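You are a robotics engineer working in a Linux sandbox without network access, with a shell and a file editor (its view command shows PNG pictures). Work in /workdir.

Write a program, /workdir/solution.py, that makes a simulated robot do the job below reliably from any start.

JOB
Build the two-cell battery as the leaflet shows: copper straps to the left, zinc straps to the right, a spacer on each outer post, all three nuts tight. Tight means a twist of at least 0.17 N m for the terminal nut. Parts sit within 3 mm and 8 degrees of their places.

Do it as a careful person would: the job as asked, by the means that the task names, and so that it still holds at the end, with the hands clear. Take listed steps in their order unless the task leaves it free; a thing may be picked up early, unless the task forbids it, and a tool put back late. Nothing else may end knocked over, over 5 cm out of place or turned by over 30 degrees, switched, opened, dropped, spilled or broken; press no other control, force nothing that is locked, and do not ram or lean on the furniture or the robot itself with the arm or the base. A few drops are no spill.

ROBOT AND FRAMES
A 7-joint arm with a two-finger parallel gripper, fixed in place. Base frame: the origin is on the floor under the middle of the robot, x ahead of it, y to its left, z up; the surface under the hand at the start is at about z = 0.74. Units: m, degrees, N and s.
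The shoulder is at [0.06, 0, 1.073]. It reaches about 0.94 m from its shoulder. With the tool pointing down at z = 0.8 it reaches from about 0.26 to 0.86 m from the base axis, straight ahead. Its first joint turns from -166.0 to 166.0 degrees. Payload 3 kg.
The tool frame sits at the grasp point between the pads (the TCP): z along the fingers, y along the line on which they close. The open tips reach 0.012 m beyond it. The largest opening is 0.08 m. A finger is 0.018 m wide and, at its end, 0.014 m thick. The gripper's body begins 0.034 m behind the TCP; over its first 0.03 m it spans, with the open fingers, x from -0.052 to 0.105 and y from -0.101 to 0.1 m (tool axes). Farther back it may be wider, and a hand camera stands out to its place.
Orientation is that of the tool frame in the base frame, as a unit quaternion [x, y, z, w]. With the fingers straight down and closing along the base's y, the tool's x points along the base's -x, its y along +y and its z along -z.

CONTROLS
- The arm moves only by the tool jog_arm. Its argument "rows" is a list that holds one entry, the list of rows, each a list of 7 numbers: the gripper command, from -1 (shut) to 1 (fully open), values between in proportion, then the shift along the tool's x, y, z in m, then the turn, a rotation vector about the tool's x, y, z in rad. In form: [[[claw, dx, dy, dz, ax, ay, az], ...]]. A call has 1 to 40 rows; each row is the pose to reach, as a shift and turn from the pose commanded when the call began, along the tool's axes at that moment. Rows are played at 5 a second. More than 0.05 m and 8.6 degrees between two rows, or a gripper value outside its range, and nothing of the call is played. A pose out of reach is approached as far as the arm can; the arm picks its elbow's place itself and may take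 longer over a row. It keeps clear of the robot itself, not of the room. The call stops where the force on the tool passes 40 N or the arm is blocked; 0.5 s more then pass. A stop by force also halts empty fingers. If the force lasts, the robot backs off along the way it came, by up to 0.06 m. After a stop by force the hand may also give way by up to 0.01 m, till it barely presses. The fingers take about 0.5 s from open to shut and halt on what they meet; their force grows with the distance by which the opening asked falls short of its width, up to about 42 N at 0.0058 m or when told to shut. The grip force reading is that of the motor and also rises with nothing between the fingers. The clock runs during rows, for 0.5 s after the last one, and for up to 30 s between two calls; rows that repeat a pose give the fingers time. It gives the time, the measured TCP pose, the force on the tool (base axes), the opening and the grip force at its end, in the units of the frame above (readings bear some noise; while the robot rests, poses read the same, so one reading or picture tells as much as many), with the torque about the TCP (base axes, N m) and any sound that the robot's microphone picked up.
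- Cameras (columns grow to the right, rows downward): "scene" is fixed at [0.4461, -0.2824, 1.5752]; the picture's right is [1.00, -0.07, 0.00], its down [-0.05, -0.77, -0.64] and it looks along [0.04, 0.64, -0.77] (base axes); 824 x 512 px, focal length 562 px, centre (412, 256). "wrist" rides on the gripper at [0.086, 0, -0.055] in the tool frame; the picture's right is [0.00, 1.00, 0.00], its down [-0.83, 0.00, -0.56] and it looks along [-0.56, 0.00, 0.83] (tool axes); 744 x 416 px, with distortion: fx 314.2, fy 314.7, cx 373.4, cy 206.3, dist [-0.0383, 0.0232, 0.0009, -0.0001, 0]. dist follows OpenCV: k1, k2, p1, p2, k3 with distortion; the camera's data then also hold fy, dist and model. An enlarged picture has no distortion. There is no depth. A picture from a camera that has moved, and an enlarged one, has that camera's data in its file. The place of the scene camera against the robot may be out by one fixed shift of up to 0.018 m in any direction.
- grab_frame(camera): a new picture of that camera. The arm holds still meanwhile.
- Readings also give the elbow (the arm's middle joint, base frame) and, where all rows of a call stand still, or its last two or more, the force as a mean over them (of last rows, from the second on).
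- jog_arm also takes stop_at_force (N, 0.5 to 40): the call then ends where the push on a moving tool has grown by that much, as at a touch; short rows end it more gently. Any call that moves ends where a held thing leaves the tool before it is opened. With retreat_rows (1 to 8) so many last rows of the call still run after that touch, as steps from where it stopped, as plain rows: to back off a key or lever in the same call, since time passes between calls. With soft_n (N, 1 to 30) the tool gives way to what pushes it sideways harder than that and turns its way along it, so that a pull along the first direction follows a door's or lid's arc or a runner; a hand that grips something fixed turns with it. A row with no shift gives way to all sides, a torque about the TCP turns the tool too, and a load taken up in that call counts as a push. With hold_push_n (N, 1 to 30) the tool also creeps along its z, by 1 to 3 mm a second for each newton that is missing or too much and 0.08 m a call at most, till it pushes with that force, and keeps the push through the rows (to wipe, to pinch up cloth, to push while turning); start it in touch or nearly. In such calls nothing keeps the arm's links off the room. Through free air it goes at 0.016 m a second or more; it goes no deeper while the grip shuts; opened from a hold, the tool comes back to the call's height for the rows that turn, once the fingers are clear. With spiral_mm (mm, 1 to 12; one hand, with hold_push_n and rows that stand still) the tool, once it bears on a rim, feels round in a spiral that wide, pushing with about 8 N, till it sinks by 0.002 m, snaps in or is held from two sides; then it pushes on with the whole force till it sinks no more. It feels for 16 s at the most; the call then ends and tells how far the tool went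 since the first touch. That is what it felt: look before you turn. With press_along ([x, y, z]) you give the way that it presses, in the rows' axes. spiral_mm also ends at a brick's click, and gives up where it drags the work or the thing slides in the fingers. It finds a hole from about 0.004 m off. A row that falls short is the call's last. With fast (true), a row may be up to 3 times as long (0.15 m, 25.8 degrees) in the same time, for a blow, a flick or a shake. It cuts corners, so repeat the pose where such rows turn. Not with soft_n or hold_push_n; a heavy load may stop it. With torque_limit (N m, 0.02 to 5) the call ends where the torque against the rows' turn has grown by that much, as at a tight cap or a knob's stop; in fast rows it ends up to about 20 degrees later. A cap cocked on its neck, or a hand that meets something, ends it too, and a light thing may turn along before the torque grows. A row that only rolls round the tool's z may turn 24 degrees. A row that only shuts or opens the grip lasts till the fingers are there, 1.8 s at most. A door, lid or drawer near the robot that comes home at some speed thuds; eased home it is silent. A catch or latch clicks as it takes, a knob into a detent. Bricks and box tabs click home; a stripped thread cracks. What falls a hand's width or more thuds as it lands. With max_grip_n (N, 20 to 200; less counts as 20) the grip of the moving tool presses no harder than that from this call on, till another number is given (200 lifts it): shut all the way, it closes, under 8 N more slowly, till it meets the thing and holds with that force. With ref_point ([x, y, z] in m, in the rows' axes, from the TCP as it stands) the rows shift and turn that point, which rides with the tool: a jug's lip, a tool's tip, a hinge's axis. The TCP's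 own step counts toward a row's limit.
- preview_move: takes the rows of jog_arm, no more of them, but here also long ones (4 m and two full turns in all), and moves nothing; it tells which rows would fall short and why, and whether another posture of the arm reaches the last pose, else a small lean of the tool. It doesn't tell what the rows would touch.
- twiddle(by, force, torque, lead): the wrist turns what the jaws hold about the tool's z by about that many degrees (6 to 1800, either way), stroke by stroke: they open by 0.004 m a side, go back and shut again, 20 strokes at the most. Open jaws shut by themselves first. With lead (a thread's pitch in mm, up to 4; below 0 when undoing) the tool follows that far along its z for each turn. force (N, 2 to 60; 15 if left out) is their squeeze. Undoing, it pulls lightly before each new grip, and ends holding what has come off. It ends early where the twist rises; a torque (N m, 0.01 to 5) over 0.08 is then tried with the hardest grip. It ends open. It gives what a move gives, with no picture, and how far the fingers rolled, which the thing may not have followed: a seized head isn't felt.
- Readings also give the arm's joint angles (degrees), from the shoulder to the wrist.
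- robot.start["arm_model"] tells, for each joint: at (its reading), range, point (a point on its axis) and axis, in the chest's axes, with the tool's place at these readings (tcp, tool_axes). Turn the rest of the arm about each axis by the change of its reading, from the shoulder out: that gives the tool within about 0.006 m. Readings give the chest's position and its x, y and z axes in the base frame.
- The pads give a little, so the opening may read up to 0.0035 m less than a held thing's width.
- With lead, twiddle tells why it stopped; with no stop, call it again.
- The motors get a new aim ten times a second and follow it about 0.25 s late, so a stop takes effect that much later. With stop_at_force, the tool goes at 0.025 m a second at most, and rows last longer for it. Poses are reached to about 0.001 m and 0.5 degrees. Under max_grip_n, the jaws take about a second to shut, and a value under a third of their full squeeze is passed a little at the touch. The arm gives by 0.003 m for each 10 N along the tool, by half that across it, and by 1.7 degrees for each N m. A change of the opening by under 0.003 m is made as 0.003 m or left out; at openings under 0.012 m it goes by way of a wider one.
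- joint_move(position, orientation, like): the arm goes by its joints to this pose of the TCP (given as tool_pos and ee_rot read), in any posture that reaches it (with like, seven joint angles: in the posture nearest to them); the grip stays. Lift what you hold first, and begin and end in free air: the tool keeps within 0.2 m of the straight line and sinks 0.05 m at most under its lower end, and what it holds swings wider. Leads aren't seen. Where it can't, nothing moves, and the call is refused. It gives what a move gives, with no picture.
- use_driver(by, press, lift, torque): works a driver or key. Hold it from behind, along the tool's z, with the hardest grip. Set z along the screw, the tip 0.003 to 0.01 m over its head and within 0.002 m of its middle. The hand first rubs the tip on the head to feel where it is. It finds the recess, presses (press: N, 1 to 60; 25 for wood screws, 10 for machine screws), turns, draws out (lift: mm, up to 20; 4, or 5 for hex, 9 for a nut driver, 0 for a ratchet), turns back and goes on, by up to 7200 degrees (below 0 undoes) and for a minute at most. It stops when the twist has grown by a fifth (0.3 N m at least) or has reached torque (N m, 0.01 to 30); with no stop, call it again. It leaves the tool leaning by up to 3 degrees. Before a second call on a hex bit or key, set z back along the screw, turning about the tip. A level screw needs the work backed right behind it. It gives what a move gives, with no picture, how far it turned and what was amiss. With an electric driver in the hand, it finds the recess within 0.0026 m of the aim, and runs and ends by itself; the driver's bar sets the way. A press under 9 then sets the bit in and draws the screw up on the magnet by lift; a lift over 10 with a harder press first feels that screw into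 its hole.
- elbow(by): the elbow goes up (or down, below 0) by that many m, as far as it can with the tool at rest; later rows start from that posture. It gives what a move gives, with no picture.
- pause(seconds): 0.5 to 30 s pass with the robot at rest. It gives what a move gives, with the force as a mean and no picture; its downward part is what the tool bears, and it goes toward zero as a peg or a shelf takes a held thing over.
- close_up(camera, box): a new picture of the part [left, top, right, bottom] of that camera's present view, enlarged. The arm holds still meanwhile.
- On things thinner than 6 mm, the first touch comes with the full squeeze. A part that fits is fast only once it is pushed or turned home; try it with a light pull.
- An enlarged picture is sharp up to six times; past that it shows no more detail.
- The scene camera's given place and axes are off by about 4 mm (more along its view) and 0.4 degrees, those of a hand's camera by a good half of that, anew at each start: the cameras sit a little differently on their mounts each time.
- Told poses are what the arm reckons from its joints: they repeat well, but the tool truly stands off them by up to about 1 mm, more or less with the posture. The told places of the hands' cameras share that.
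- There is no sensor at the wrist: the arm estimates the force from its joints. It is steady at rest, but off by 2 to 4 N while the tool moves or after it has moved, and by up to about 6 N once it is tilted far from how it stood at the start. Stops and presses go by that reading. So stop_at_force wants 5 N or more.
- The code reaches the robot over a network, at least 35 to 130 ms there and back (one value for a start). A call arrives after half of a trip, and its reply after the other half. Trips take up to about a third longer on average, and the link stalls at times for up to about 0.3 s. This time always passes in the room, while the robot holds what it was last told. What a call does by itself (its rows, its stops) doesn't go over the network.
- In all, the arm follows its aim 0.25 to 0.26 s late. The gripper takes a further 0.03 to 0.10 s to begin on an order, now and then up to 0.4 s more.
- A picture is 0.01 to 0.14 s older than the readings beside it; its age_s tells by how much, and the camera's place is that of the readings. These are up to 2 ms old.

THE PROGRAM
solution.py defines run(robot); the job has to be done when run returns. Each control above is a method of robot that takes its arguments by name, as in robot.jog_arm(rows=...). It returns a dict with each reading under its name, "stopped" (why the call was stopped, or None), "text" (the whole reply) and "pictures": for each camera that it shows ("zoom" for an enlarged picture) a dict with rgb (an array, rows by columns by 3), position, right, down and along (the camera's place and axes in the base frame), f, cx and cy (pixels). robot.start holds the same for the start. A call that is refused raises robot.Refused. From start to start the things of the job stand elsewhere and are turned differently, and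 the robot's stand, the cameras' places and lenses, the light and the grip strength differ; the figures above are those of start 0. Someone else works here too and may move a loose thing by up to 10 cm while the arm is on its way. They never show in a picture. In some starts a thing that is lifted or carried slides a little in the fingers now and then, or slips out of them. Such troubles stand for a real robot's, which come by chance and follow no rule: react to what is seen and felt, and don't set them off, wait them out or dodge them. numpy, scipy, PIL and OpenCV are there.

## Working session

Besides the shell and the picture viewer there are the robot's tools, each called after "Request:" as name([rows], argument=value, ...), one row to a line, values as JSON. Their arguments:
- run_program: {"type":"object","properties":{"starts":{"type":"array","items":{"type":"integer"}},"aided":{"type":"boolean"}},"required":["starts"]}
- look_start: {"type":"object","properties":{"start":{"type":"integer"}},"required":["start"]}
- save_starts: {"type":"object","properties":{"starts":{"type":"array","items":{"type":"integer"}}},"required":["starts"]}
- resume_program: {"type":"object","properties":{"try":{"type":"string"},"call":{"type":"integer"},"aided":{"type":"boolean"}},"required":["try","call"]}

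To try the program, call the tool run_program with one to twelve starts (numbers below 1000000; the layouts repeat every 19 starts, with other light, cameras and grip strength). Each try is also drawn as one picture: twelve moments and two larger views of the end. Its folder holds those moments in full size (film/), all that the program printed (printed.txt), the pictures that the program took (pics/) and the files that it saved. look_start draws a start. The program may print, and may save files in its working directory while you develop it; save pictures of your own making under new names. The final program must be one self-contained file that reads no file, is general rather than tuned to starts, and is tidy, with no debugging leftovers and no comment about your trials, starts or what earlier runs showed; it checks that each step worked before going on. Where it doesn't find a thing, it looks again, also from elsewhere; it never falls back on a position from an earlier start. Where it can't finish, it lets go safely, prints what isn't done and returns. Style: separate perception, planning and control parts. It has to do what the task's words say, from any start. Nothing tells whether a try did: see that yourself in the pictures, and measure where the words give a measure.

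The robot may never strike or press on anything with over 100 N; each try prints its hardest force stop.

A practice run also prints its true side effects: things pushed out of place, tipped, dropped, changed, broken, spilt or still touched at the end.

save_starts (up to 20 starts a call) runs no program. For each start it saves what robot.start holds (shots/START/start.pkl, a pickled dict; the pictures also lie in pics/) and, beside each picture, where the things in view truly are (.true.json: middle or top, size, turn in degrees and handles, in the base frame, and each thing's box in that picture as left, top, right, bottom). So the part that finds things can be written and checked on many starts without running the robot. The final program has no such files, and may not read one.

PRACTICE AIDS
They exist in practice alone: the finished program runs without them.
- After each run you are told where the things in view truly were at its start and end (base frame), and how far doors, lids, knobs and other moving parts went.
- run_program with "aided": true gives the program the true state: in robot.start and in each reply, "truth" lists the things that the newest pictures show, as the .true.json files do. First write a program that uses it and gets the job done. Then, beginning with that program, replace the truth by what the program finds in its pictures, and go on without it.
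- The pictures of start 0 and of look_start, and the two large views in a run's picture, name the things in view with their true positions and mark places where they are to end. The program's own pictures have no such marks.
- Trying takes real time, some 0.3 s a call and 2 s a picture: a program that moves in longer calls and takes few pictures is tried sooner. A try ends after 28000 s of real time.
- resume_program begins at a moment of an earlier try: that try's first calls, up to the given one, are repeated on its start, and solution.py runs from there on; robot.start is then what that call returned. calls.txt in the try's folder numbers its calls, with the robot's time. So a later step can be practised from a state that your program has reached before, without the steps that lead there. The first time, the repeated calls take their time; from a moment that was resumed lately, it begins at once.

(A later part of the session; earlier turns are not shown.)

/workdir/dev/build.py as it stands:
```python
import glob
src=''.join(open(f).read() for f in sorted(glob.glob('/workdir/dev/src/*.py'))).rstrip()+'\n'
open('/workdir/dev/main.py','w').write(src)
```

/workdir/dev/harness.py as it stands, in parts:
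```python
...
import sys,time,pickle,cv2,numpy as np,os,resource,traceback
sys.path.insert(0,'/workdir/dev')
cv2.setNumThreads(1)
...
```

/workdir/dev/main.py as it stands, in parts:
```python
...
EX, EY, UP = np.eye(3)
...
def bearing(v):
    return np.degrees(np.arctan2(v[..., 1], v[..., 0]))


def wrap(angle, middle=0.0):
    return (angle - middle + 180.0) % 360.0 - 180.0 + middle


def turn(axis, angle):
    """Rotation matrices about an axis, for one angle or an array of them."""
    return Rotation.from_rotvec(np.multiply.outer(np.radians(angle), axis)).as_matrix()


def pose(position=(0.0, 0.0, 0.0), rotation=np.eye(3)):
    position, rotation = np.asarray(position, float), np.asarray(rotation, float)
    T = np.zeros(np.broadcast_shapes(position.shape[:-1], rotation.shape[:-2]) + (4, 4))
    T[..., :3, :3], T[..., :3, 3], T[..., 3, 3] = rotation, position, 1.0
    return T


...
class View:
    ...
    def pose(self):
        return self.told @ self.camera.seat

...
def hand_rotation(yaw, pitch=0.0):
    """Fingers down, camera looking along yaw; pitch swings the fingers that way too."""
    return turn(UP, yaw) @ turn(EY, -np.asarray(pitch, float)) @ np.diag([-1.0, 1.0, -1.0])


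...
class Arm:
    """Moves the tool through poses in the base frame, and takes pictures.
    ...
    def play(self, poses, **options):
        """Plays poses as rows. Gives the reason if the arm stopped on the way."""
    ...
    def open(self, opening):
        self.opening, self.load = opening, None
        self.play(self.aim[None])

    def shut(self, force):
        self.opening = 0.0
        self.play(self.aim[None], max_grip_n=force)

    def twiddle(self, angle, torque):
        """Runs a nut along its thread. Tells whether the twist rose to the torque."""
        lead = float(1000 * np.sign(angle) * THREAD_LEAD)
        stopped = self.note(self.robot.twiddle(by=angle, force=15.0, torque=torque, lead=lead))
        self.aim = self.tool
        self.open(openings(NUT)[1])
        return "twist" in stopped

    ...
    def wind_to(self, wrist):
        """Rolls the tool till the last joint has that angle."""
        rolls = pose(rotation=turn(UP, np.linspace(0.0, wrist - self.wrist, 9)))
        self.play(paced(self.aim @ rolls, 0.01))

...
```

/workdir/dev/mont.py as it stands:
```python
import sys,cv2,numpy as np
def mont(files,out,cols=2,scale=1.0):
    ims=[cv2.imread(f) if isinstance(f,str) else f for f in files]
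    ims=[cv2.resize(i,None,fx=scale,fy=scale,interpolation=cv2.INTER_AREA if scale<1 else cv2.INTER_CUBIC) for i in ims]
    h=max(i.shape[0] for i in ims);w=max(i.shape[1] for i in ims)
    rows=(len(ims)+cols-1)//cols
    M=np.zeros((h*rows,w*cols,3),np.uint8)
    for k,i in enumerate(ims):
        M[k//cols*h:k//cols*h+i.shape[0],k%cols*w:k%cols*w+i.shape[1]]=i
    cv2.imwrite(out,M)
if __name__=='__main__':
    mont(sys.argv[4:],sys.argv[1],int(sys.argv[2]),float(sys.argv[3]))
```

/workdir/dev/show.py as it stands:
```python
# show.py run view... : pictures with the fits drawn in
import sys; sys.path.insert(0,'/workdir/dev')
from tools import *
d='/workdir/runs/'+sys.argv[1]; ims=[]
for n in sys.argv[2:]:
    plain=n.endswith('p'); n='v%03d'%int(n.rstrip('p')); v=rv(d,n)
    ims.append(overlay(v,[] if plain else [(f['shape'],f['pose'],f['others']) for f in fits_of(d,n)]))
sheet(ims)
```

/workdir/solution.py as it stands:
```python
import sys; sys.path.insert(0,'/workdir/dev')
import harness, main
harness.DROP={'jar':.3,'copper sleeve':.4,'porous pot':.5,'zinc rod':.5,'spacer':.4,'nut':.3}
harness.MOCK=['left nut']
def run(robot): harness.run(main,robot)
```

```bash
cd /workdir; cat runs/007_start0/solution.py | tail -22; cut -c1-330 runs/007_start0/log.txt | tail -30; grep -n " twi " runs/014_start4/log.txt | head -3 | cut -c1-80;  grep -n " twi " runs/014_start8/log.txt | head -3 | cut -c1-80; grep -n twiddle runs/014_start4/calls.txt | head -3; grep -n twiddle runs/014_start8/calls.txt | head -3;  grep -n twiddle runs/014_start3/calls.txt | head -3
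```

```text
    def nut(n): print([t for t in a.pic(n,[250,200,500,416])['truth'] if t['name']=='terminal nut' and t['centre'][2]>.8])
    nut('n0')
    show(robot.jog_arm(rows=[[[-1,0,0,0,0,0,0]]*10],hold_push_n=6,spiral_mm=3))
    nut('n1')
    show(robot.twiddle(by=360,force=15,lead=1.0,torque=0.2))
    nut('n2')
    for i in range(3):
        show(robot.twiddle(by=1800,force=15,lead=1.0,torque=0.2))
        nut(f'n{3+i}')
        if 'twist' in a.r['text']: break
    a.g=claw(.04); a.go(a.p+[0,0,.1])
    # hand shape: side views for the scene camera
    S=robot.start.get('pictures',{}).get('scene')
    cam=np.array([0.4461,-0.2824,1.5752]); P=np.array([.62,.15,1.10]); d=P-cam; d/=np.linalg.norm(d)
    robot.start.setdefault('pictures',{})['scene']=robot.grab_frame(camera='scene')['pictures']['scene']
    y=d; x=np.cross(y,[0,0,-1]); x/=np.linalg.norm(x); z=np.cross(x,y)
    if x[0]>0: x,y=-x,-y
    a.g=1; a.go(P,down(0)); a.go(P,np.c_[x,y,z]); a.zoom('h0',P-z*.07,.11,'scene')
    a.go(P,down(0)); 
    x=-d; y=np.cross([0,0,-1],x); y/=np.linalg.norm(y); z=np.cross(x,y)
    a.go(P,down(75)); a.go(P,np.c_[x,y,z]); a.zoom('h1',P-z*.07,.11,'scene')
    a.go(P,down(75));a.go(P,down(-20)); a.go(P,np.c_[-x,-y,z]); a.zoom('h2',P-z*.07,.11,'scene')
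[{'name': 'terminal nut', 'centre': [0.563, 0.31, 0.872], 'size': [0.023, 0.023, 0.014], 'yaw': 159.0, 'tilt': 0, 'foot_top_z': [0.865, 0.879]}]
{'stopped': 'stopped in row 10: it sank and bears again, or is held from two sides; the commanded pose is now the measured one', 't': 269.0, 'tool_pos': [0.564, 0.3103, 0.8715], 'ee_rot': [-0.386, 0.923, 0.001, 0.003], 'wrist_force': [0.0, 1.7, 1.2], 'mean force': [0.82, 0.52, 5.19], 'moment': [-0.26, 0.01, 0.11], 'width': 0.022
[{'name': 'terminal nut', 'centre': [0.564, 0.31, 0.863], 'size': [0.023, 0.023, 0.014], 'yaw': 158.0, 'tilt': 0, 'foot_top_z': [0.856, 0.87]}]
{'stopped': None, 't': 296.4, 'tool_pos': [0.564, 0.3103, 0.8697], 'ee_rot': [-0.382, 0.924, -0.001, 0.003], 'wrist_force': [0.8, 0.0, -1.3], 'mean force': [0.6, 0.38, -1.11], 'moment': [-0.15, 0.05, 0.06], 'width': 0.035, 'grip_force': 0.1, 'fingers rolled': 360.0, 'strokes': 4}
[{'name': 'terminal nut', 'centre': [0.564, 0.31, 0.862], 'size': [0.023, 0.023, 0.014], 'yaw': 159.0, 'tilt': 0, 'foot_top_z': [0.855, 0.869]}]
{'stopped': None, 't': 358.0, 'tool_pos': [0.564, 0.3106, 0.8666], 'ee_rot': [0.799, 0.601, -0.001, -0.002], 'wrist_force': [0.0, 1.1, -0.5], 'mean force': [-0.23, 1.06, -0.54], 'moment': [-0.14, -0.1, 0.06], 'width': 0.0348, 'grip_force': 0.0, 'fingers rolled': 1050.0, 'strokes': 7}
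[{'name': 'terminal nut', 'centre': [0.564, 0.31, 0.859], 'size': [0.023, 0.023, 0.014], 'yaw': -168.0, 'tilt': 0, 'foot_top_z': [0.852, 0.866]}]
{'stopped': 'the twist at the wrist rose to the torque asked for', 't': 423.4, 'tool_pos': [0.5643, 0.3105, 0.8642], 'ee_rot': [-0.672, 0.74, -0.002, -0.003], 'wrist_force': [0.3, 1.7, -1.1], 'mean force': [0.38, 1.47, -1.08], 'moment': [-0.1, -0.03, -0.05], 'width': 0.0343, 'grip_force': 0.1, 'fingers rolled': 760.0, 'strokes':
[{'name': 'terminal nut', 'centre': [0.564, 0.31, 0.857], 'size': [0.023, 0.023, 0.014], 'yaw': 165.0, 'tilt': 0, 'foot_top_z': [0.85, 0.864]}]
go t=424.9 [0.5643 0.3105 0.9642] err mm [-1.  -0.2 -0.1] ang 0.16 F [-0.3, 1.7, -1.8] w 0.0403 0.1 j [29.1, 14.4, 2.7, 116.2, -1.4, 49.7, -51.9] None ["joints allow a turn about the tool's z of"] []
go t=428.0 [0.62 0.15 1.1 ] err mm [0.7 0.2 0.5] ang 0.36 F [-0.4, 1.1, -0.6] w 0.0799 0.0 j [23.2, 4.6, -8.5, 108.4, 0.8, 67.1, 14.1] None ["joints allow a turn about the tool's z of"] []
go t=430.2 [0.62 0.15 1.1 ] err mm [0.5 0.2 0.1] ang 0.40 F [0.2, 1.6, -3.1] w 0.0799 0.1 j [33.4, 26.6, -9.5, 80.2, -27.1, 107.0, 45.8] None ["joints allow a turn about the tool's z of"] []
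go t=432.4 [0.62 0.15 1.1 ] err mm [ 0.6 -0.4 -0.6] ang 0.28 F [-0.7, 1.5, 0.2] w 0.0799 0.0 j [21.8, 4.6, -7.1, 108.5, 0.6, 67.2, 14.4] None ["joints allow a turn about the tool's z of"] []
go t=435.3 [0.62 0.15 1.1 ] err mm [0.  0.3 0.2] ang 0.26 F [-0.6, 0.9, -0.6] w 0.0799 0.0 j [18.8, 4.4, -4.0, 108.6, 0.5, 67.1, -60.3] None ["joints allow a turn about the tool's z of"] []
go t=437.3 [0.62 0.15 1.1 ] err mm [-0.5  0.4  0.3] ang 0.25 F [-0.3, 1.0, -2.7] w 0.0799 0.0 j [32.0, 26.2, -7.5, 80.6, -27.7, 107.1, -43.8] None ["joints allow a turn about the tool's z of"] []
go t=439.4 [0.62 0.15 1.1 ] err mm [ 0.2 -0.3  0. ] ang 0.34 F [-0.9, 1.2, -0.1] w 0.0799 0.1 j [20.7, 4.3, -5.9, 108.8, 0.5, 66.8, -60.7] None ["joints allow a turn about the tool's z of"] []
go t=442.6 [0.62 0.15 1.1 ] err mm [0.1 0.1 0.1] ang 0.30 F [0.5, 1.3, -1.6] w 0.0799 0.1 j [22.5, 4.4, -7.7, 108.8, 0.8, 66.8, 34.8] None ["joints allow a turn about the tool's z of"] []
go t=446.1 [0.62 0.15 1.1 ] err mm [-0.2  0.4 -0.5] ang 0.31 F [0.0, 1.3, -2.1] w 0.0799 0.1 j [69.3, 40.8, -61.4, 81.8, -4.0, 101.3, 118.7] None ["joints allow a turn about the tool's z of"] []
461:#284 twi n=0 {'by': 1800.0, 'force': 15.0, 'torque': 0.15, 'lead': 1.0} t=73
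470:#292 twi n=0 {'by': 1800.0, 'force': 15.0, 'torque': 0.15, 'lead': 1.0} t=81
496:#315 twi n=0 {'by': 1800.0, 'force': 15.0, 'torque': 0.15, 'lead': 1.0} t=86
438:#267 twi n=0 {'by': 1800.0, 'force': 15.0, 'torque': 0.15, 'lead': 1.0} t=69
447:#275 twi n=0 {'by': 1800.0, 'force': 15.0, 'torque': 0.15, 'lead': 1.0} t=78
494:#319 twi n=0 {'by': 1800.0, 'force': 15.0, 'torque': 0.15, 'lead': 1.0} t=85
284:284 732.2 s twiddle
292:292 816.8 s twiddle
315:315 862.5 s twiddle
267:267 697.6 s twiddle
275:275 780.9 s twiddle
319:319 856.1 s twiddle
262:262 676.3 s twiddle
271:271 760.8 s twiddle
315:315 838.6 s twiddle
```

```bash
cd /workdir; cat > solution.py <<'E'
import sys; sys.path.insert(0,'/workdir/dev')
import numpy as np, main as M
class R:
    def __init__(s,r): s.r=r; s.start=dict(r.start); s.start['pictures']={'wrist':dict(f=314.,cx=373.,cy=206.,rgb=np.zeros((416,744,3)))}
    def __getattr__(s,n):
        def f(**k):
            r=getattr(s.r,n)(**k)
            if 'tool_pos' in r: s.last=r
            return r
        return f
def run(robot):
    sys.stdout=open('log.txt','w',buffering=1)
    r=R(robot); a=M.Arm(r); a.opening=.033
    def yaw():
        t=[t for t in robot.close_up(camera='wrist',box=[330,300,420,416])['truth'] if t['name']=='terminal nut' and t['centre'][2]>.8]
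        return t and t[0]['yaw']
    a.wind_to(-100); print('yaw',yaw())
    a.twiddle(985.,.15); print(r.last['text'][:600]); a.wind_to(-150); print('yaw',yaw())
    for i in range(26):
        a.shut(200.); m0=a.twist; g=r.last['grip_force']; j=a.wrist
        a.play(a.aim@M.pose(rotation=M.turn(M.UP,[.5,1,1.5,2,2.5]))); m1=a.twist; j1=a.wrist
        a.open(.033); m2=a.twist
        print(i,'g %.0f M %.2f %.2f %.2f borne %.2f  j7 %.1f %.1f %.1f'%(g,m0,m1,m2,m1-m2,j,j1,a.wrist),'yaw',yaw())
    a.wind_to(-150)
    for t in (.15,.18,.2,.22,.24,.26,.3):
        a.twiddle(120.,t); rolled=r.last['text']; a.wind_to(-150)
        print('twiddle',t,rolled[:80].replace('\n',' '),rolled[-70:].replace('\n',' '),'yaw',yaw())
    for i in range(12):
        a.shut(200.); m0=a.twist; g=r.last['grip_force']; j=a.wrist
        s=a.play(a.aim@M.pose(rotation=M.turn(M.UP,np.arange(1,21)*.5)),torque_limit=.12+.02*i); m1=a.twist; j1=a.wrist
        a.open(.033); m2=a.twist
        print('limit %.2f'%(.12+.02*i),'M %.2f %.2f %.2f borne %.2f  j7 %.1f %.1f %.1f'%(m0,m1,m2,m1-m2,j,j1,a.wrist),'yaw',yaw(),s)
E
```

```text
(no output)
```

Request:
resume_program(try="014_start4", call=284, aided=true)

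```text
start 4: the program ran to its end; ended at 1096 s after 191 calls; force stops 0; side effects: none; picture: runs/015_start4/film.png
truly, at the start (base frame, m): battery jar middle [0.544, 0.6, 0.769], turned -121.0 degrees; copper sleeve middle [0.308, 0.706, 0.785], turned 94.0 degrees; porous pot middle [0.779, 0.419, 0.781], turned -122.0 degrees; zinc rod middle [0.694, 0.298, 0.797], turned -53.0 degrees; spacer washer middle [0.54, 0.29, 0.758], turned -44.0 degrees; battery jar middle [0.26, 0.55, 0.769], turned -156.0 degrees; copper sleeve middle [0.439, 0.689, 0.785], turned 51.0 degrees; porous pot middle [0.578, 0.112, 0.781], turned 173.0 degrees; zinc rod middle [0.736, 0.329, 0.797], turned -53.0 degrees; spacer washer middle [0.575, 0.255, 0.758], turned -44.0 degrees; terminal nut middle [0.36, 0.514, 0.747], turned -112.0 degrees; terminal nut middle [0.407, 0.476, 0.747], turned -3.0 degrees; terminal nut middle [0.482, 0.261, 0.747], turned -69.0 degrees; safety spectacles middle [-0.005, 0.786, 0.924], turned -55.0 degrees; weight tray middle [0.148, 0.884, 0.907], turned -45.0 degrees
truly, at the end (base frame, m): battery jar middle [0.6, 0.415, 0.781], turned -106.0 degrees; copper sleeve middle [0.516, 0.499, 0.801], turned -46.0 degrees; porous pot middle [0.601, 0.415, 0.797], turned 28.0 degrees; zinc rod middle [0.618, 0.398, 0.813], turned -45.0 degrees; battery jar middle [0.529, 0.487, 0.781], turned 69.0 degrees; copper sleeve middle [0.587, 0.428, 0.801], turned -45.0 degrees; porous pot middle [0.529, 0.486, 0.797], turned -127.0 degrees; zinc rod middle [0.548, 0.468, 0.813], turned -45.0 degrees; spacer washer middle [0.493, 0.522, 0.848], turned -34.0 degrees; terminal nut middle [0.36, 0.514, 0.747], turned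 -112.0 degrees; terminal nut middle [0.493, 0.522, 0.857], turned 18.0 degrees; terminal nut middle [0.482, 0.261, 0.747], turned -69.0 degrees; parts board middle [0.505, 0.325, 0.748], turned -44.0 degrees; leaflet middle [0.719, 0.749, 0.873], turned -53.0 degrees; rod block middle [0.714, 0.314, 0.76], turned -53.0 degrees
truly, parts that move: lab balance tare button slides from 0 (shut) to 2 (open) mm: -0 at the start, -0 to -0 on the way, -0 at the end; lab balance side door slides from 0 (shut) to 108 (open) mm: 0 at the start, 0 to 0 on the way, 0 at the end
```

```bash
cd /workdir; cut -c1-260 runs/015_start4/log.txt
```

```text
yaw -28.0
t: 800.9
tool_pos: [0.4924, 0.5213, 0.87]
ee_rot: [-0.455, 0.891, 0.006, 0.007]
wrist_force: [0.0, -0.6, 2.0]
mean force: [0.01, -0.61, 2.27]
moment: [0.1, -0.3, 0.29]
width: 0.0346
grip_force: 0.0
joint angles: [38.0, 36.6, 14.0, 97.9, -11.0, 45.9, 2.7]
elbow: [0.2471, 0.1709, 1.279]
joints allow a turn about the tool's z of: [150.0, -230.0]
chest position: [0.0, 0.0, 1.0728]
chest axes: [[1.0, 0.0, 0.0], [0.0, 1.0, 0.0], [0.0, 0.0, 1.0]]
yaw 69.0
0 g 35 M 0.09 0.15 0.17 borne -0.02  j7 -136.2 -134.2 -133.8 yaw 66.0
1 g 35 M 0.18 0.20 0.20 borne 0.00  j7 -133.8 -131.9 -131.4 yaw 64.0
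2 g 35 M 0.22 0.24 0.22 borne 0.02  j7 -131.4 -129.5 -129.5 yaw 62.0
3 g 35 M 0.21 0.27 0.24 borne 0.03  j7 -129.5 -127.1 -127.1 yaw 59.0
4 g 35 M 0.21 0.31 0.26 borne 0.05  j7 -127.1 -124.8 -124.7 yaw 57.0
5 g 34 M 0.26 0.26 0.20 borne 0.06  j7 -124.7 -122.3 -122.3 yaw 54.0
6 g 35 M 0.21 0.28 0.20 borne 0.08  j7 -122.3 -120.4 -120.4 yaw 52.0
7 g 35 M 0.23 0.19 0.15 borne 0.04  j7 -120.4 -118.1 -118.1 yaw 49.0
8 g 35 M 0.14 0.22 0.15 borne 0.07  j7 -118.1 -115.9 -115.6 yaw 47.0
9 g 35 M 0.17 0.20 0.15 borne 0.05  j7 -115.6 -113.3 -113.3 yaw 44.0
10 g 35 M 0.17 0.26 0.18 borne 0.08  j7 -113.3 -110.9 -110.9 yaw 42.0
11 g 35 M 0.17 0.23 0.17 borne 0.06  j7 -110.9 -108.9 -108.6 yaw 39.0
12 g 35 M 0.16 0.33 0.22 borne 0.11  j7 -108.6 -106.6 -106.0 yaw 37.0
13 g 35 M 0.21 0.30 0.17 borne 0.13  j7 -106.1 -104.2 -104.2 yaw 35.0
14 g 35 M 0.18 0.31 0.20 borne 0.11  j7 -104.2 -102.2 -101.7 yaw 33.0
15 g 35 M 0.13 0.27 0.13 borne 0.14  j7 -101.7 -99.9 -99.9 yaw 32.0
16 g 35 M 0.13 0.25 0.11 borne 0.14  j7 -99.9 -97.6 -97.2 yaw 31.0
17 g 35 M 0.05 0.18 0.09 borne 0.09  j7 -97.2 -95.4 -94.9 yaw 30.0
18 g 35 M 0.07 0.20 0.10 borne 0.10  j7 -94.9 -92.6 -92.6 yaw 30.0
19 g 35 M 0.10 0.18 0.11 borne 0.07  j7 -92.6 -90.6 -90.2 yaw 30.0
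20 g 35 M 0.03 0.11 0.05 borne 0.06  j7 -90.2 -88.5 -88.4 yaw 30.0
21 g 34 M 0.05 0.10 -0.03 borne 0.13  j7 -88.4 -86.3 -85.8 yaw 30.0
22 g 35 M -0.06 0.16 0.01 borne 0.15  j7 -85.8 -84.0 -83.5 yaw 29.0
23 g 35 M 0.00 0.18 -0.01 borne 0.19  j7 -83.5 -81.7 -81.2 yaw 28.0
24 g 35 M -0.04 0.18 0.02 borne 0.16  j7 -81.2 -79.5 -79.5 yaw 27.0
25 g 35 M -0.01 0.12 0.08 borne 0.04  j7 -79.5 -77.5 -77.0 yaw 27.0
twiddle 0.15 t: 923.7 tool_pos: [0.492, 0.5221, 0.87] ee_rot: [0.997, -0.081, 0.001, -0.008]  .0728] chest axes: [[1.0, 0.0, 0.0], [0.0, 1.0, 0.0], [0.0, 0.0, 1.0]] yaw 26.0
twiddle 0.18 t: 944.4 tool_pos: [0.4926, 0.5232, 0.8695] ee_rot: [0.738, -0.674, -0.007, -0.0 .0728] chest axes: [[1.0, 0.0, 0.0], [0.0, 1.0, 0.0], [0.0, 0.0, 1.0]] yaw 26.0
twiddle 0.2 t: 960.1 tool_pos: [0.4926, 0.5213, 0.8694] ee_rot: [0.708, -0.706, -0.007, -0.0 .0728] chest axes: [[1.0, 0.0, 0.0], [0.0, 1.0, 0.0], [0.0, 0.0, 1.0]] yaw 25.0
twiddle 0.22 t: 976.1 tool_pos: [0.4928, 0.5218, 0.8693] ee_rot: [-0.706, 0.708, 0.007, 0.007 .0728] chest axes: [[1.0, 0.0, 0.0], [0.0, 1.0, 0.0], [0.0, 0.0, 1.0]] yaw 24.0
twiddle 0.24 t: 992.2 tool_pos: [0.4928, 0.522, 0.8693] ee_rot: [-0.705, 0.709, 0.006, 0.007] .0728] chest axes: [[1.0, 0.0, 0.0], [0.0, 1.0, 0.0], [0.0, 0.0, 1.0]] yaw 24.0
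twiddle 0.26 t: 1009.3 tool_pos: [0.4924, 0.5221, 0.8691] ee_rot: [-0.705, 0.709, 0.007, 0.00 .0728] chest axes: [[1.0, 0.0, 0.0], [0.0, 1.0, 0.0], [0.0, 0.0, 1.0]] yaw 23.0
twiddle 0.3 t: 1024.8 tool_pos: [0.4928, 0.522, 0.8693] ee_rot: [0.707, -0.707, -0.006, -0.0 .0728] chest axes: [[1.0, 0.0, 0.0], [0.0, 1.0, 0.0], [0.0, 0.0, 1.0]] yaw 23.0
limit 0.12 M 0.17 0.16 0.18 borne -0.02  j7 -139.5 -139.3 -139.3 yaw 23.0 stopped in row 2: the torque grew by the amount asked; the commanded pose is now the measured one
limit 0.14 M 0.25 0.18 0.19 borne -0.01  j7 -139.3 -139.1 -139.1 yaw 23.0 stopped in row 3: the torque grew by the amount asked; the commanded pose is now the measured one
limit 0.16 M 0.13 0.19 0.17 borne 0.02  j7 -139.1 -138.9 -138.9 yaw 23.0 stopped in row 3: the torque grew by the amount asked; the commanded pose is now the measured one
limit 0.18 M 0.13 0.15 0.16 borne -0.01  j7 -139.0 -139.0 -139.0 yaw 23.0 stopped in row 3: the torque grew by the amount asked; the commanded pose is now the measured one
limit 0.20 M 0.18 0.05 0.09 borne -0.04  j7 -139.0 -138.8 -138.8 yaw 23.0 stopped in row 3: the torque grew by the amount asked; the commanded pose is now the measured one
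limit 0.22 M 0.14 0.00 0.07 borne -0.07  j7 -138.8 -138.2 -138.2 yaw 22.0 stopped in row 4: the torque grew by the amount asked; the commanded pose is now the measured one
limit 0.24 M 0.14 0.08 0.04 borne 0.04  j7 -138.3 -137.9 -137.9 yaw 22.0 stopped in row 3: the torque grew by the amount asked; the commanded pose is now the measured one
limit 0.26 M 0.15 0.22 0.14 borne 0.08  j7 -137.9 -133.3 -133.3 yaw 21.0 stopped in row 11: the torque grew by the amount asked; the commanded pose is now the measured one
limit 0.28 M 0.16 0.00 -0.06 borne 0.06  j7 -133.3 -124.2 -124.2 yaw 21.0 None
limit 0.30 M -0.05 0.13 -0.03 borne 0.16  j7 -124.2 -115.1 -114.6 yaw 20.0 None
limit 0.32 M -0.08 0.17 0.09 borne 0.08  j7 -114.6 -105.9 -105.5 yaw 19.0 None
limit 0.34 M 0.05 0.25 0.02 borne 0.23  j7 -105.4 -97.0 -96.5 yaw 18.0 None
```

```bash
cd /workdir; cat > solution.py <<'E'
import sys; sys.path.insert(0,'/workdir/dev')
import numpy as np, main as M
from main import pose,turn,UP,EX,EY
class R:
    def __init__(s,r): s.r=r; s.start=dict(r.start); s.start['pictures']={'wrist':dict(f=314.,cx=373.,cy=206.,rgb=np.zeros((416,744,3)))}
    def __getattr__(s,n):
        def f(**k):
            r=getattr(s.r,n)(**k)
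            if 'tool_pos' in r: s.last=r
            return r
        return f
def run(robot):
    sys.stdout=open('log.txt','w',buffering=1)
    r=R(robot); a=M.Arm(r); a.opening=.034
    def yaw():
        t=[t for t in robot.close_up(camera='wrist',box=[330,300,420,416])['truth'] if t['name']=='terminal nut' and t['centre'][2]>.8]
        return t and t[0]['yaw']
    a.wind_to(-180); N=a.aim.copy(); N[:3,:3]=M.hand_rotation(M.bearing(-N[:3,0])); y0=yaw(); print('yaw',y0,N[:3,3])
    at=lambda th,off=pose(): N@pose(rotation=turn(UP,th))@off
    def stroke(rate,off=pose(),total=270.):
        a.play(at(np.zeros(3),off)); a.shut(200.)
        s=a.play(at(np.arange(rate,total+.1,rate),off)); m1=a.twist; F=r.last['wrist_force']; w=a.width
        a.open(.036); m2=a.twist
        a.play(at(np.linspace(total,0,13)[1:],off))
        return '%s(%.2f w%.1f%s)'%(yaw(),m1-m2,w*1000,' '+s[:40] if s else '')
    def loosen():
        for k in range(4):
            y=yaw(); d=M.wrap(y0+8-y)
            if d<4: break
            a.play(at(np.linspace(0,40,4))); a.shut(200.); a.play(at(np.linspace(40,40-d-6*k,8))); a.open(.036); a.play(at(np.linspace(40-d-6*k,0,4)))
        return y
    for name,rate,off,n in (('medium',7.,pose(),4),('fast',22.5,pose(),4),('slow',1.5,pose(),2),
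            ('shallow',7.,pose((0,0,-.005)),3),('deep',7.,pose((0,0,.003)),3),('edge+',7.,pose((.0075,0,0)),3),('edge-',7.,pose((-.0075,0,0)),3),
            ('tiltx',7.,pose(rotation=turn(EX,5.)),3),('tilty',7.,pose(rotation=turn(EY,12.)),3)):
        print(name,'from',loosen(),*[stroke(rate,off) for _ in range(n)],'t',r.last['t'])
E
```

```text
(no output)
```

Request:
resume_program(try="014_start8", call=275, aided=true)

```text
start 8: the program crashed; ended at 1260 s after 311 calls; force stops 0; side effects: none; picture: runs/016_start8/film.png
truly, at the start (base frame, m): battery jar middle [0.519, 0.064, 0.769], turned -161.0 degrees; copper sleeve middle [0.311, 0.467, 0.785], turned -21.0 degrees; porous pot middle [0.619, 0.371, 0.781], turned -59.0 degrees; zinc rod middle [0.714, 0.218, 0.797], turned -82.0 degrees; spacer washer middle [0.529, 0.214, 0.758], turned -51.0 degrees; battery jar middle [0.177, 0.488, 0.769], turned 104.0 degrees; copper sleeve middle [0.324, 0.626, 0.785], turned -57.0 degrees; porous pot middle [0.658, 0.034, 0.781], turned 167.0 degrees; zinc rod middle [0.766, 0.225, 0.797], turned -82.0 degrees; spacer washer middle [0.56, 0.175, 0.758], turned -51.0 degrees; terminal nut middle [0.349, 0.272, 0.747], turned -166.0 degrees; terminal nut middle [0.407, 0.227, 0.747], turned 134.0 degrees; terminal nut middle [0.421, 0.167, 0.747], turned -68.0 degrees; parts board middle [0.497, 0.253, 0.748], turned -51.0 degrees
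truly, at the end (base frame, m): copper sleeve middle [0.481, 0.392, 0.801], turned -45.0 degrees; zinc rod middle [0.513, 0.362, 0.813], turned -45.0 degrees; battery jar middle [0.494, 0.38, 0.781], turned 89.0 degrees; copper sleeve middle [0.552, 0.322, 0.801], turned -45.0 degrees; porous pot middle [0.494, 0.38, 0.797], turned -118.0 degrees; spacer washer middle [0.458, 0.416, 0.848], turned -52.0 degrees; terminal nut middle [0.349, 0.272, 0.747], turned -166.0 degrees; terminal nut middle [0.458, 0.416, 0.857], turned 167.0 degrees; terminal nut middle [0.436, 0.341, 0.76], turned -44.0 degrees; parts board middle [0.497, 0.253, 0.748], turned -51.0 degrees; leaflet middle [0.756, 0.529, 0.873], turned -49.0 degrees; rod block middle [0.74, 0.223, 0.76], turned -82.0 degrees
truly, parts that move: lab balance tare button slides from 0 (shut) to 2 (open) mm: -0 at the start, -0 to -0 on the way, -0 at the end
Traceback (most recent call last):
  File "solution.py", line 35, in run
    print(name,'from',loosen(),*[stroke(rate,off) for _ in range(n)],'t',r.last['t'])
                                 ~~~~~~^^^^^^^^^^
  File "solution.py", line 24, in stroke
    a.play(at(np.linspace(total,0,13)[1:],off))
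    ~~~~~~^^^^^^^^^^^^^^^^^^^^^^^^^^^^^^^^^^^^^
  File "/workdir/dev/main.py", line 1367, in play
    stopped = self.note(self.robot.jog_arm(rows=self.rows(batch), **options))
                        ~~~~~~~~~~~~~~~~~~^^^^^^^^^^^^^^^^^^^^^^^^^^^^^^^^^^
  File "solution.py", line 8, in f
    r=getattr(s.r,n)(**k)
Refused: the rows must be a list of 1 to 40 entries
```

```bash
cd /workdir; cut -c1-260 runs/016_start8/log.txt; tail -3 runs/016_start8/calls.txt
```

```text
yaw 179.0 [0.4582  0.41565 0.86655]
medium from -169.0 178.0(0.14 w22.0) 177.0(0.11 w22.0) 175.0(0.10 w22.0) 174.0(0.07 w22.0) t 874.7
fast from 175.0 174.0(0.04 w22.0) 172.0(-0.02 w22.0) 171.0(0.14 w22.0) 170.0(0.05 w22.0) t 948.1
slow from 171.0 169.0(0.08 w22.0) 167.0(0.05 w22.0) t 1068.9
shallow from 168.0 168.0(0.02 w21.7) 167.0(0.01 w21.7) 167.0(0.10 w21.7) t 1147.7
deep from 167.0 167.0(0.05 w21.7) 166.0(0.00 w22.0) 166.0(0.04 w22.0) t 1225.5
583 1255.7 s jog_arm
584 1258.8 s jog_arm
585 1259.8 s jog_arm
```

```bash
cd /workdir; grep -n -A62 "INJECT at 0.134" runs/014_start2/log.txt | grep -E "look|locate.* jar|==|SITS|NOT|search" | cut -c1-190; grep -n -m1 -B24 "does not go down" runs/014_start2/log.txt | grep -E "look|STOP|locate" | cut -c1-200
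```

```text
65-#46 look v014 f=311
68-#49 look v015 f=311
82-  search jar  
83-  search jar anyhow q0.55 s2.0 [0.114 0.359 0.77 ] l89 TRUTH d=[0.7 -0.0 0.9] tilt 90
84-== right jar STAGE cost 9.0 depth 0.0510 off 0.0020 tilt 15/0 roll -23/51 r 0.38 at [0.114 0.359 0.77 ]  [real 402 cpu 74 s 722 MB]
86-#51 look v016 f=596
87-  locate jar q0.64 s1.00 moved [-0.1 0.8 -1.7] rot [-0.   1.6 -0. ] lean 90.6 TRUTH d=[0.6 0.8 -0.7] tilt 90
88-  NOT SEATED right jar [-234.9 402.8 18.3] lean 90.3 yaw 0.0
93-#56 look v017 f=563
94-  locate_held jar q0.58 s0.60 moved [0.8 0.2 -0.6] rot [ 0.5  1.6 -0. ] lean 91.6 TRUTH d=[1.0 1.2 -0.9] tilt 91
103-#65 look v018 f=599
104-  locate jar q0.56 s1.00 moved [-4.2 5.6 -2.6] rot [ 0.4 -1.3 -0. ] lean 88.7 TRUTH d=[1.8 2.5 -2.2] tilt 90
105-== right jar STAGE cost 11.1 depth 0.0150 off 0.0012 tilt 51/38 roll 48/38 r 0.63 at [ 0.647 -0.073  0.766]  [real 478 cpu 76 s 722 MB]
107-#67 look v019 f=632
108-  locate jar q0.66 s1.00 moved [-1.0 -1.2 2.2] rot [-1.9  1.3  0. ] lean 90.5 TRUTH d=[0.8 1.3 -0.0] tilt 90
109-  NOT SEATED right jar [-162.5 -280.8 15.1] lean 90.3 yaw 0.0
114-#72 look v020 f=461
115-  locate_held jar q0.70 s0.83 moved [1.0 0.1 -0.4] rot [ 0.2 -2.4  0.6] lean 2.4 TRUTH d=[0.7 -0.2 0.3] tilt 179
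253-#148 look v041 f=660
254-  locate copper sleeve q0.82 s0.83 moved [-0.0 0.6 -0.2] rot [0.5 0.1 1.1] lean 0.1 TRUTH d=[-0.2 0.2 0.4] tilt 0 dyaw -0.2
260-#153 look v042 f=493
261-  locate_held copper sleeve q0.75 s0.69 moved [-0.2 0.7 -0.9] rot [ 0.1  0.2 -0. ] lean 0.5 TRUTH d=[0.8 0.8 1.0] tilt 0 dyaw -0.2
264-#156 jog n=21 {'stop_at_force': 8.0} t=427 p=[0.5655, 0.2388, 0.8802] F=[0.9, 0.5, -0.4] M=-0.02 g=20 w=0.0484 j=[10, 19, 15, 126, -8, 36, 61] STOP stopped in row 18: the force on the tool changed
266-#158 look v043 f=496
267-  locate_held copper sleeve q0.76 s0.69 moved [-0.3 0.3 0.2] rot [ 0.1 -0.1  0.1] lean 0.1 TRUTH d=[-0.0 0.8 0.8] tilt 0 dyaw -0.2
268-#159 jog n=21 {'stop_at_force': 8.0} t=434 p=[0.5647, 0.2383, 0.8802] F=[0.3, 0.3, 2.1] M=0.26 g=19 w=0.0484 j=[10, 19, 15, 126, -8, 36, 61] STOP stopped in row 18: the force on the tool changed b
270-#161 look v044 f=495
271-  locate_held copper sleeve q0.75 s0.69 moved [0.2 -0.2 -0.2] rot [0. 0. 0.] lean 0.1 TRUTH d=[0.6 0.0 0.9] tilt 0 dyaw -0.2
274-#164 jog n=21 {'stop_at_force': 8.0} t=442 p=[0.5651, 0.2392, 0.8801] F=[1.7, -0.3, 1.1] M=0.03 g=19 w=0.0484 j=[11, 19, 14, 126, -8, 36, 61] STOP stopped in row 18: the force on the tool changed 
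```

```bash
cd /workdir; cat dev/tools.py; python dev/show.py 014_start2 16p 18p 19p 20p 21p 22p 14p 15p
```

```text
import sys,pickle,cv2,numpy as np,glob,time
sys.path.insert(0,'/workdir/dev')
import build
import main as M
from main import *
from mont import mont
np.set_printoptions(precision=4,suppress=True,linewidth=160)
def fingers_of(T,w):
    out=[]
    for s in(1,-1):
        for lo,hi in(((-.0095,0,-.008),(.0095,.0145,.0125)),):
            out.append(apply(T,grid([lo[0],hi[0]],s*(w/2+np.array([lo[1],hi[1]])),[lo[2],hi[2]])))
        out.append(apply(T,np.r_[grid([-.0105,.0105],s*(w/2+np.array([.005,.017])),[-.004]),grid([-.012,.012],s*(w/2+np.array([.008,.030])),[-.035])]))
    return out
def lv(name,cam):
    p=pickle.load(open(name+'.pkl','rb')); p['rgb']=cv2.imread(name+'.png')[:,:,::-1].copy()
    T=pose(p['tp'],p['tR']); v=View(p,cam,fingers_of(T,p['w'])); v.truth=p['truth']; v.tool=T; v.w=p['w']; return v
def draw(v,items,mask=True,gain=1.0):
    im=np.clip(v.rgb[:,:,::-1]*gain,0,255).astype(np.uint8).copy()
    if mask:
        cs,_=cv2.findContours(np.isfinite(v.cover).astype(np.uint8),0,1); cv2.drawContours(im,cs,-1,(255,0,255),1)
    for shape,T in items:
        P,t,_=visible_edges(shape,T,v,())
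        for u,w in v.project(P)[0]: cv2.circle(im,(int(round(u)),int(round(w))),0 if v.f<400 else 1,(0,255,0),-1)
    return im
NAMES={'battery jar':JAR,'copper sleeve':SLEEVE,'porous pot':POT,'zinc rod':ROD,'spacer washer':SPACER,'terminal nut':NUT,'parts board':BOARD,'rod block':BLOCK}
def true_pose(t):
    s=NAMES[t['name']]; c=np.array(t['centre']); y=t['yaw']; c[2]=t['foot_top_z'][0]
    if s is SLEEVE: c=c+.01725*heading(y); y+=180
    if s is ROD: c=c-.026*heading(y)
    return s,pose(c,turn(UP,y))
BASES={1:(.492,.451,-45),14:(.494,.523,-45),9:(.564,.379,-45),7:(.344,-.458,-135)}
KEY={'jar':'battery jar','sleeve':'copper sleeve','pot':'porous pot','rod':'zinc rod','washer':'spacer washer','nut':'terminal nut'}
def centre_truth(v,name):
    return min((t for t in v.truth if t['name']==name),key=lambda t:np.linalg.norm(v.project(np.array(t['centre']))[0]-[v.width/2,v.height/2]))
def calibrated(s,pre='cal'):
    cam=Camera(); x,y,a=BASES[s]; B=pose([x,y,.74],turn(UP,a))
    vs=[lv(f'/workdir/runs/009_start{s}/{pre}{k}',cam) for k in range(3)]
    for _ in range(2): B=calibrate(cam,B,vs)
    return cam,B,vs
def load_scene(d):
    sc=pickle.load(open(d+'/scene.pkl','rb')); S={s.name:s for s in (*PARTS,BASE,BOARD,BLOCK,LEAFLET)}
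    scene=Scene(sc['table'],sc['size'],[Thing(S[n],T) for n,T in sc['things']])
    cam=Camera(); cam.seat=sc['seat']; cam.cast=sc['cast']
    return scene,cam
def all_truth(d,n=10):
    tr={}
    for f in sorted(glob.glob(d+'/v*.pkl'))[:n]:
        for t in pickle.load(open(f,'rb'))['truth'] or []:
            tr[(t['name'],tuple(np.round(t['centre'],2)))]=t
    return list(tr.values())
SHAPES={s.name:s for s in (*PARTS,BASE,BOARD,BLOCK,LEAFLET,POST)}
def rv(d,name):
    p=pickle.load(open(f'{d}/{name}.pkl','rb')); cam=Camera(); cam.seat=p['seat']; cam.cast=p['cast']
    p['rgb']=cv2.imread(f'{d}/{name}.png')[:,:,::-1].copy(); T=pose(p['tp'],p['tR'])
    corners=[grid(*zip(np.add(b.low,-.0007),np.add(b.high,.0007))) for b in fingers(p['w'],p['w'])]
    v=View(p,cam,[apply(T,c) for c in corners]); v.truth=p['truth']; v.tool=T; v.w=p['w']; v.name=name; return v
def fits_of(d,name):
    return [dict(kind=k,shape=SHAPES[s],guess=g,pose=T,q=q,seen=se,others=[(SHAPES[n],P) for n,P in o]) for k,s,vs,g,T,q,se,o in pickle.load(open(d+'/fits.pkl','rb')) if name in vs]
def overlay(v,items,scale=2,gain=1.0,size=(760,560)):
    k=min(size[0]/v.width,size[1]/v.height)
    im=cv2.resize(np.clip(v.rgb[:,:,::-1]*gain,0,255).astype(np.uint8),None,fx=k,fy=k,interpolation=cv2.INTER_CUBIC)
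    for it,col in zip(items,[(0,255,0),(255,255,0),(0,0,255),(255,0,255)]*9):
        P,t,_=visible_edges(it[0],it[1],v,it[2] if len(it)>2 else ())
        for u,w in (v.project(P)[0]+.5)*k-.5: cv2.circle(im,(int(round(u)),int(round(w))),1,col,-1)
    cv2.putText(im,v.name,(5,18),0,.6,(255,255,255),1)
    out=np.zeros((size[1],size[0],3),np.uint8); out[:im.shape[0],:im.shape[1]]=im[:size[1],:size[0]]; return out
def sheet(ims,cols=2,out='/tmp/m.png'):
    ims=ims+[np.zeros_like(ims[0])]*(-len(ims)%cols)
    cv2.imwrite(out,np.vstack([np.hstack(ims[k:k+cols]) for k in range(0,len(ims),cols)]))
```

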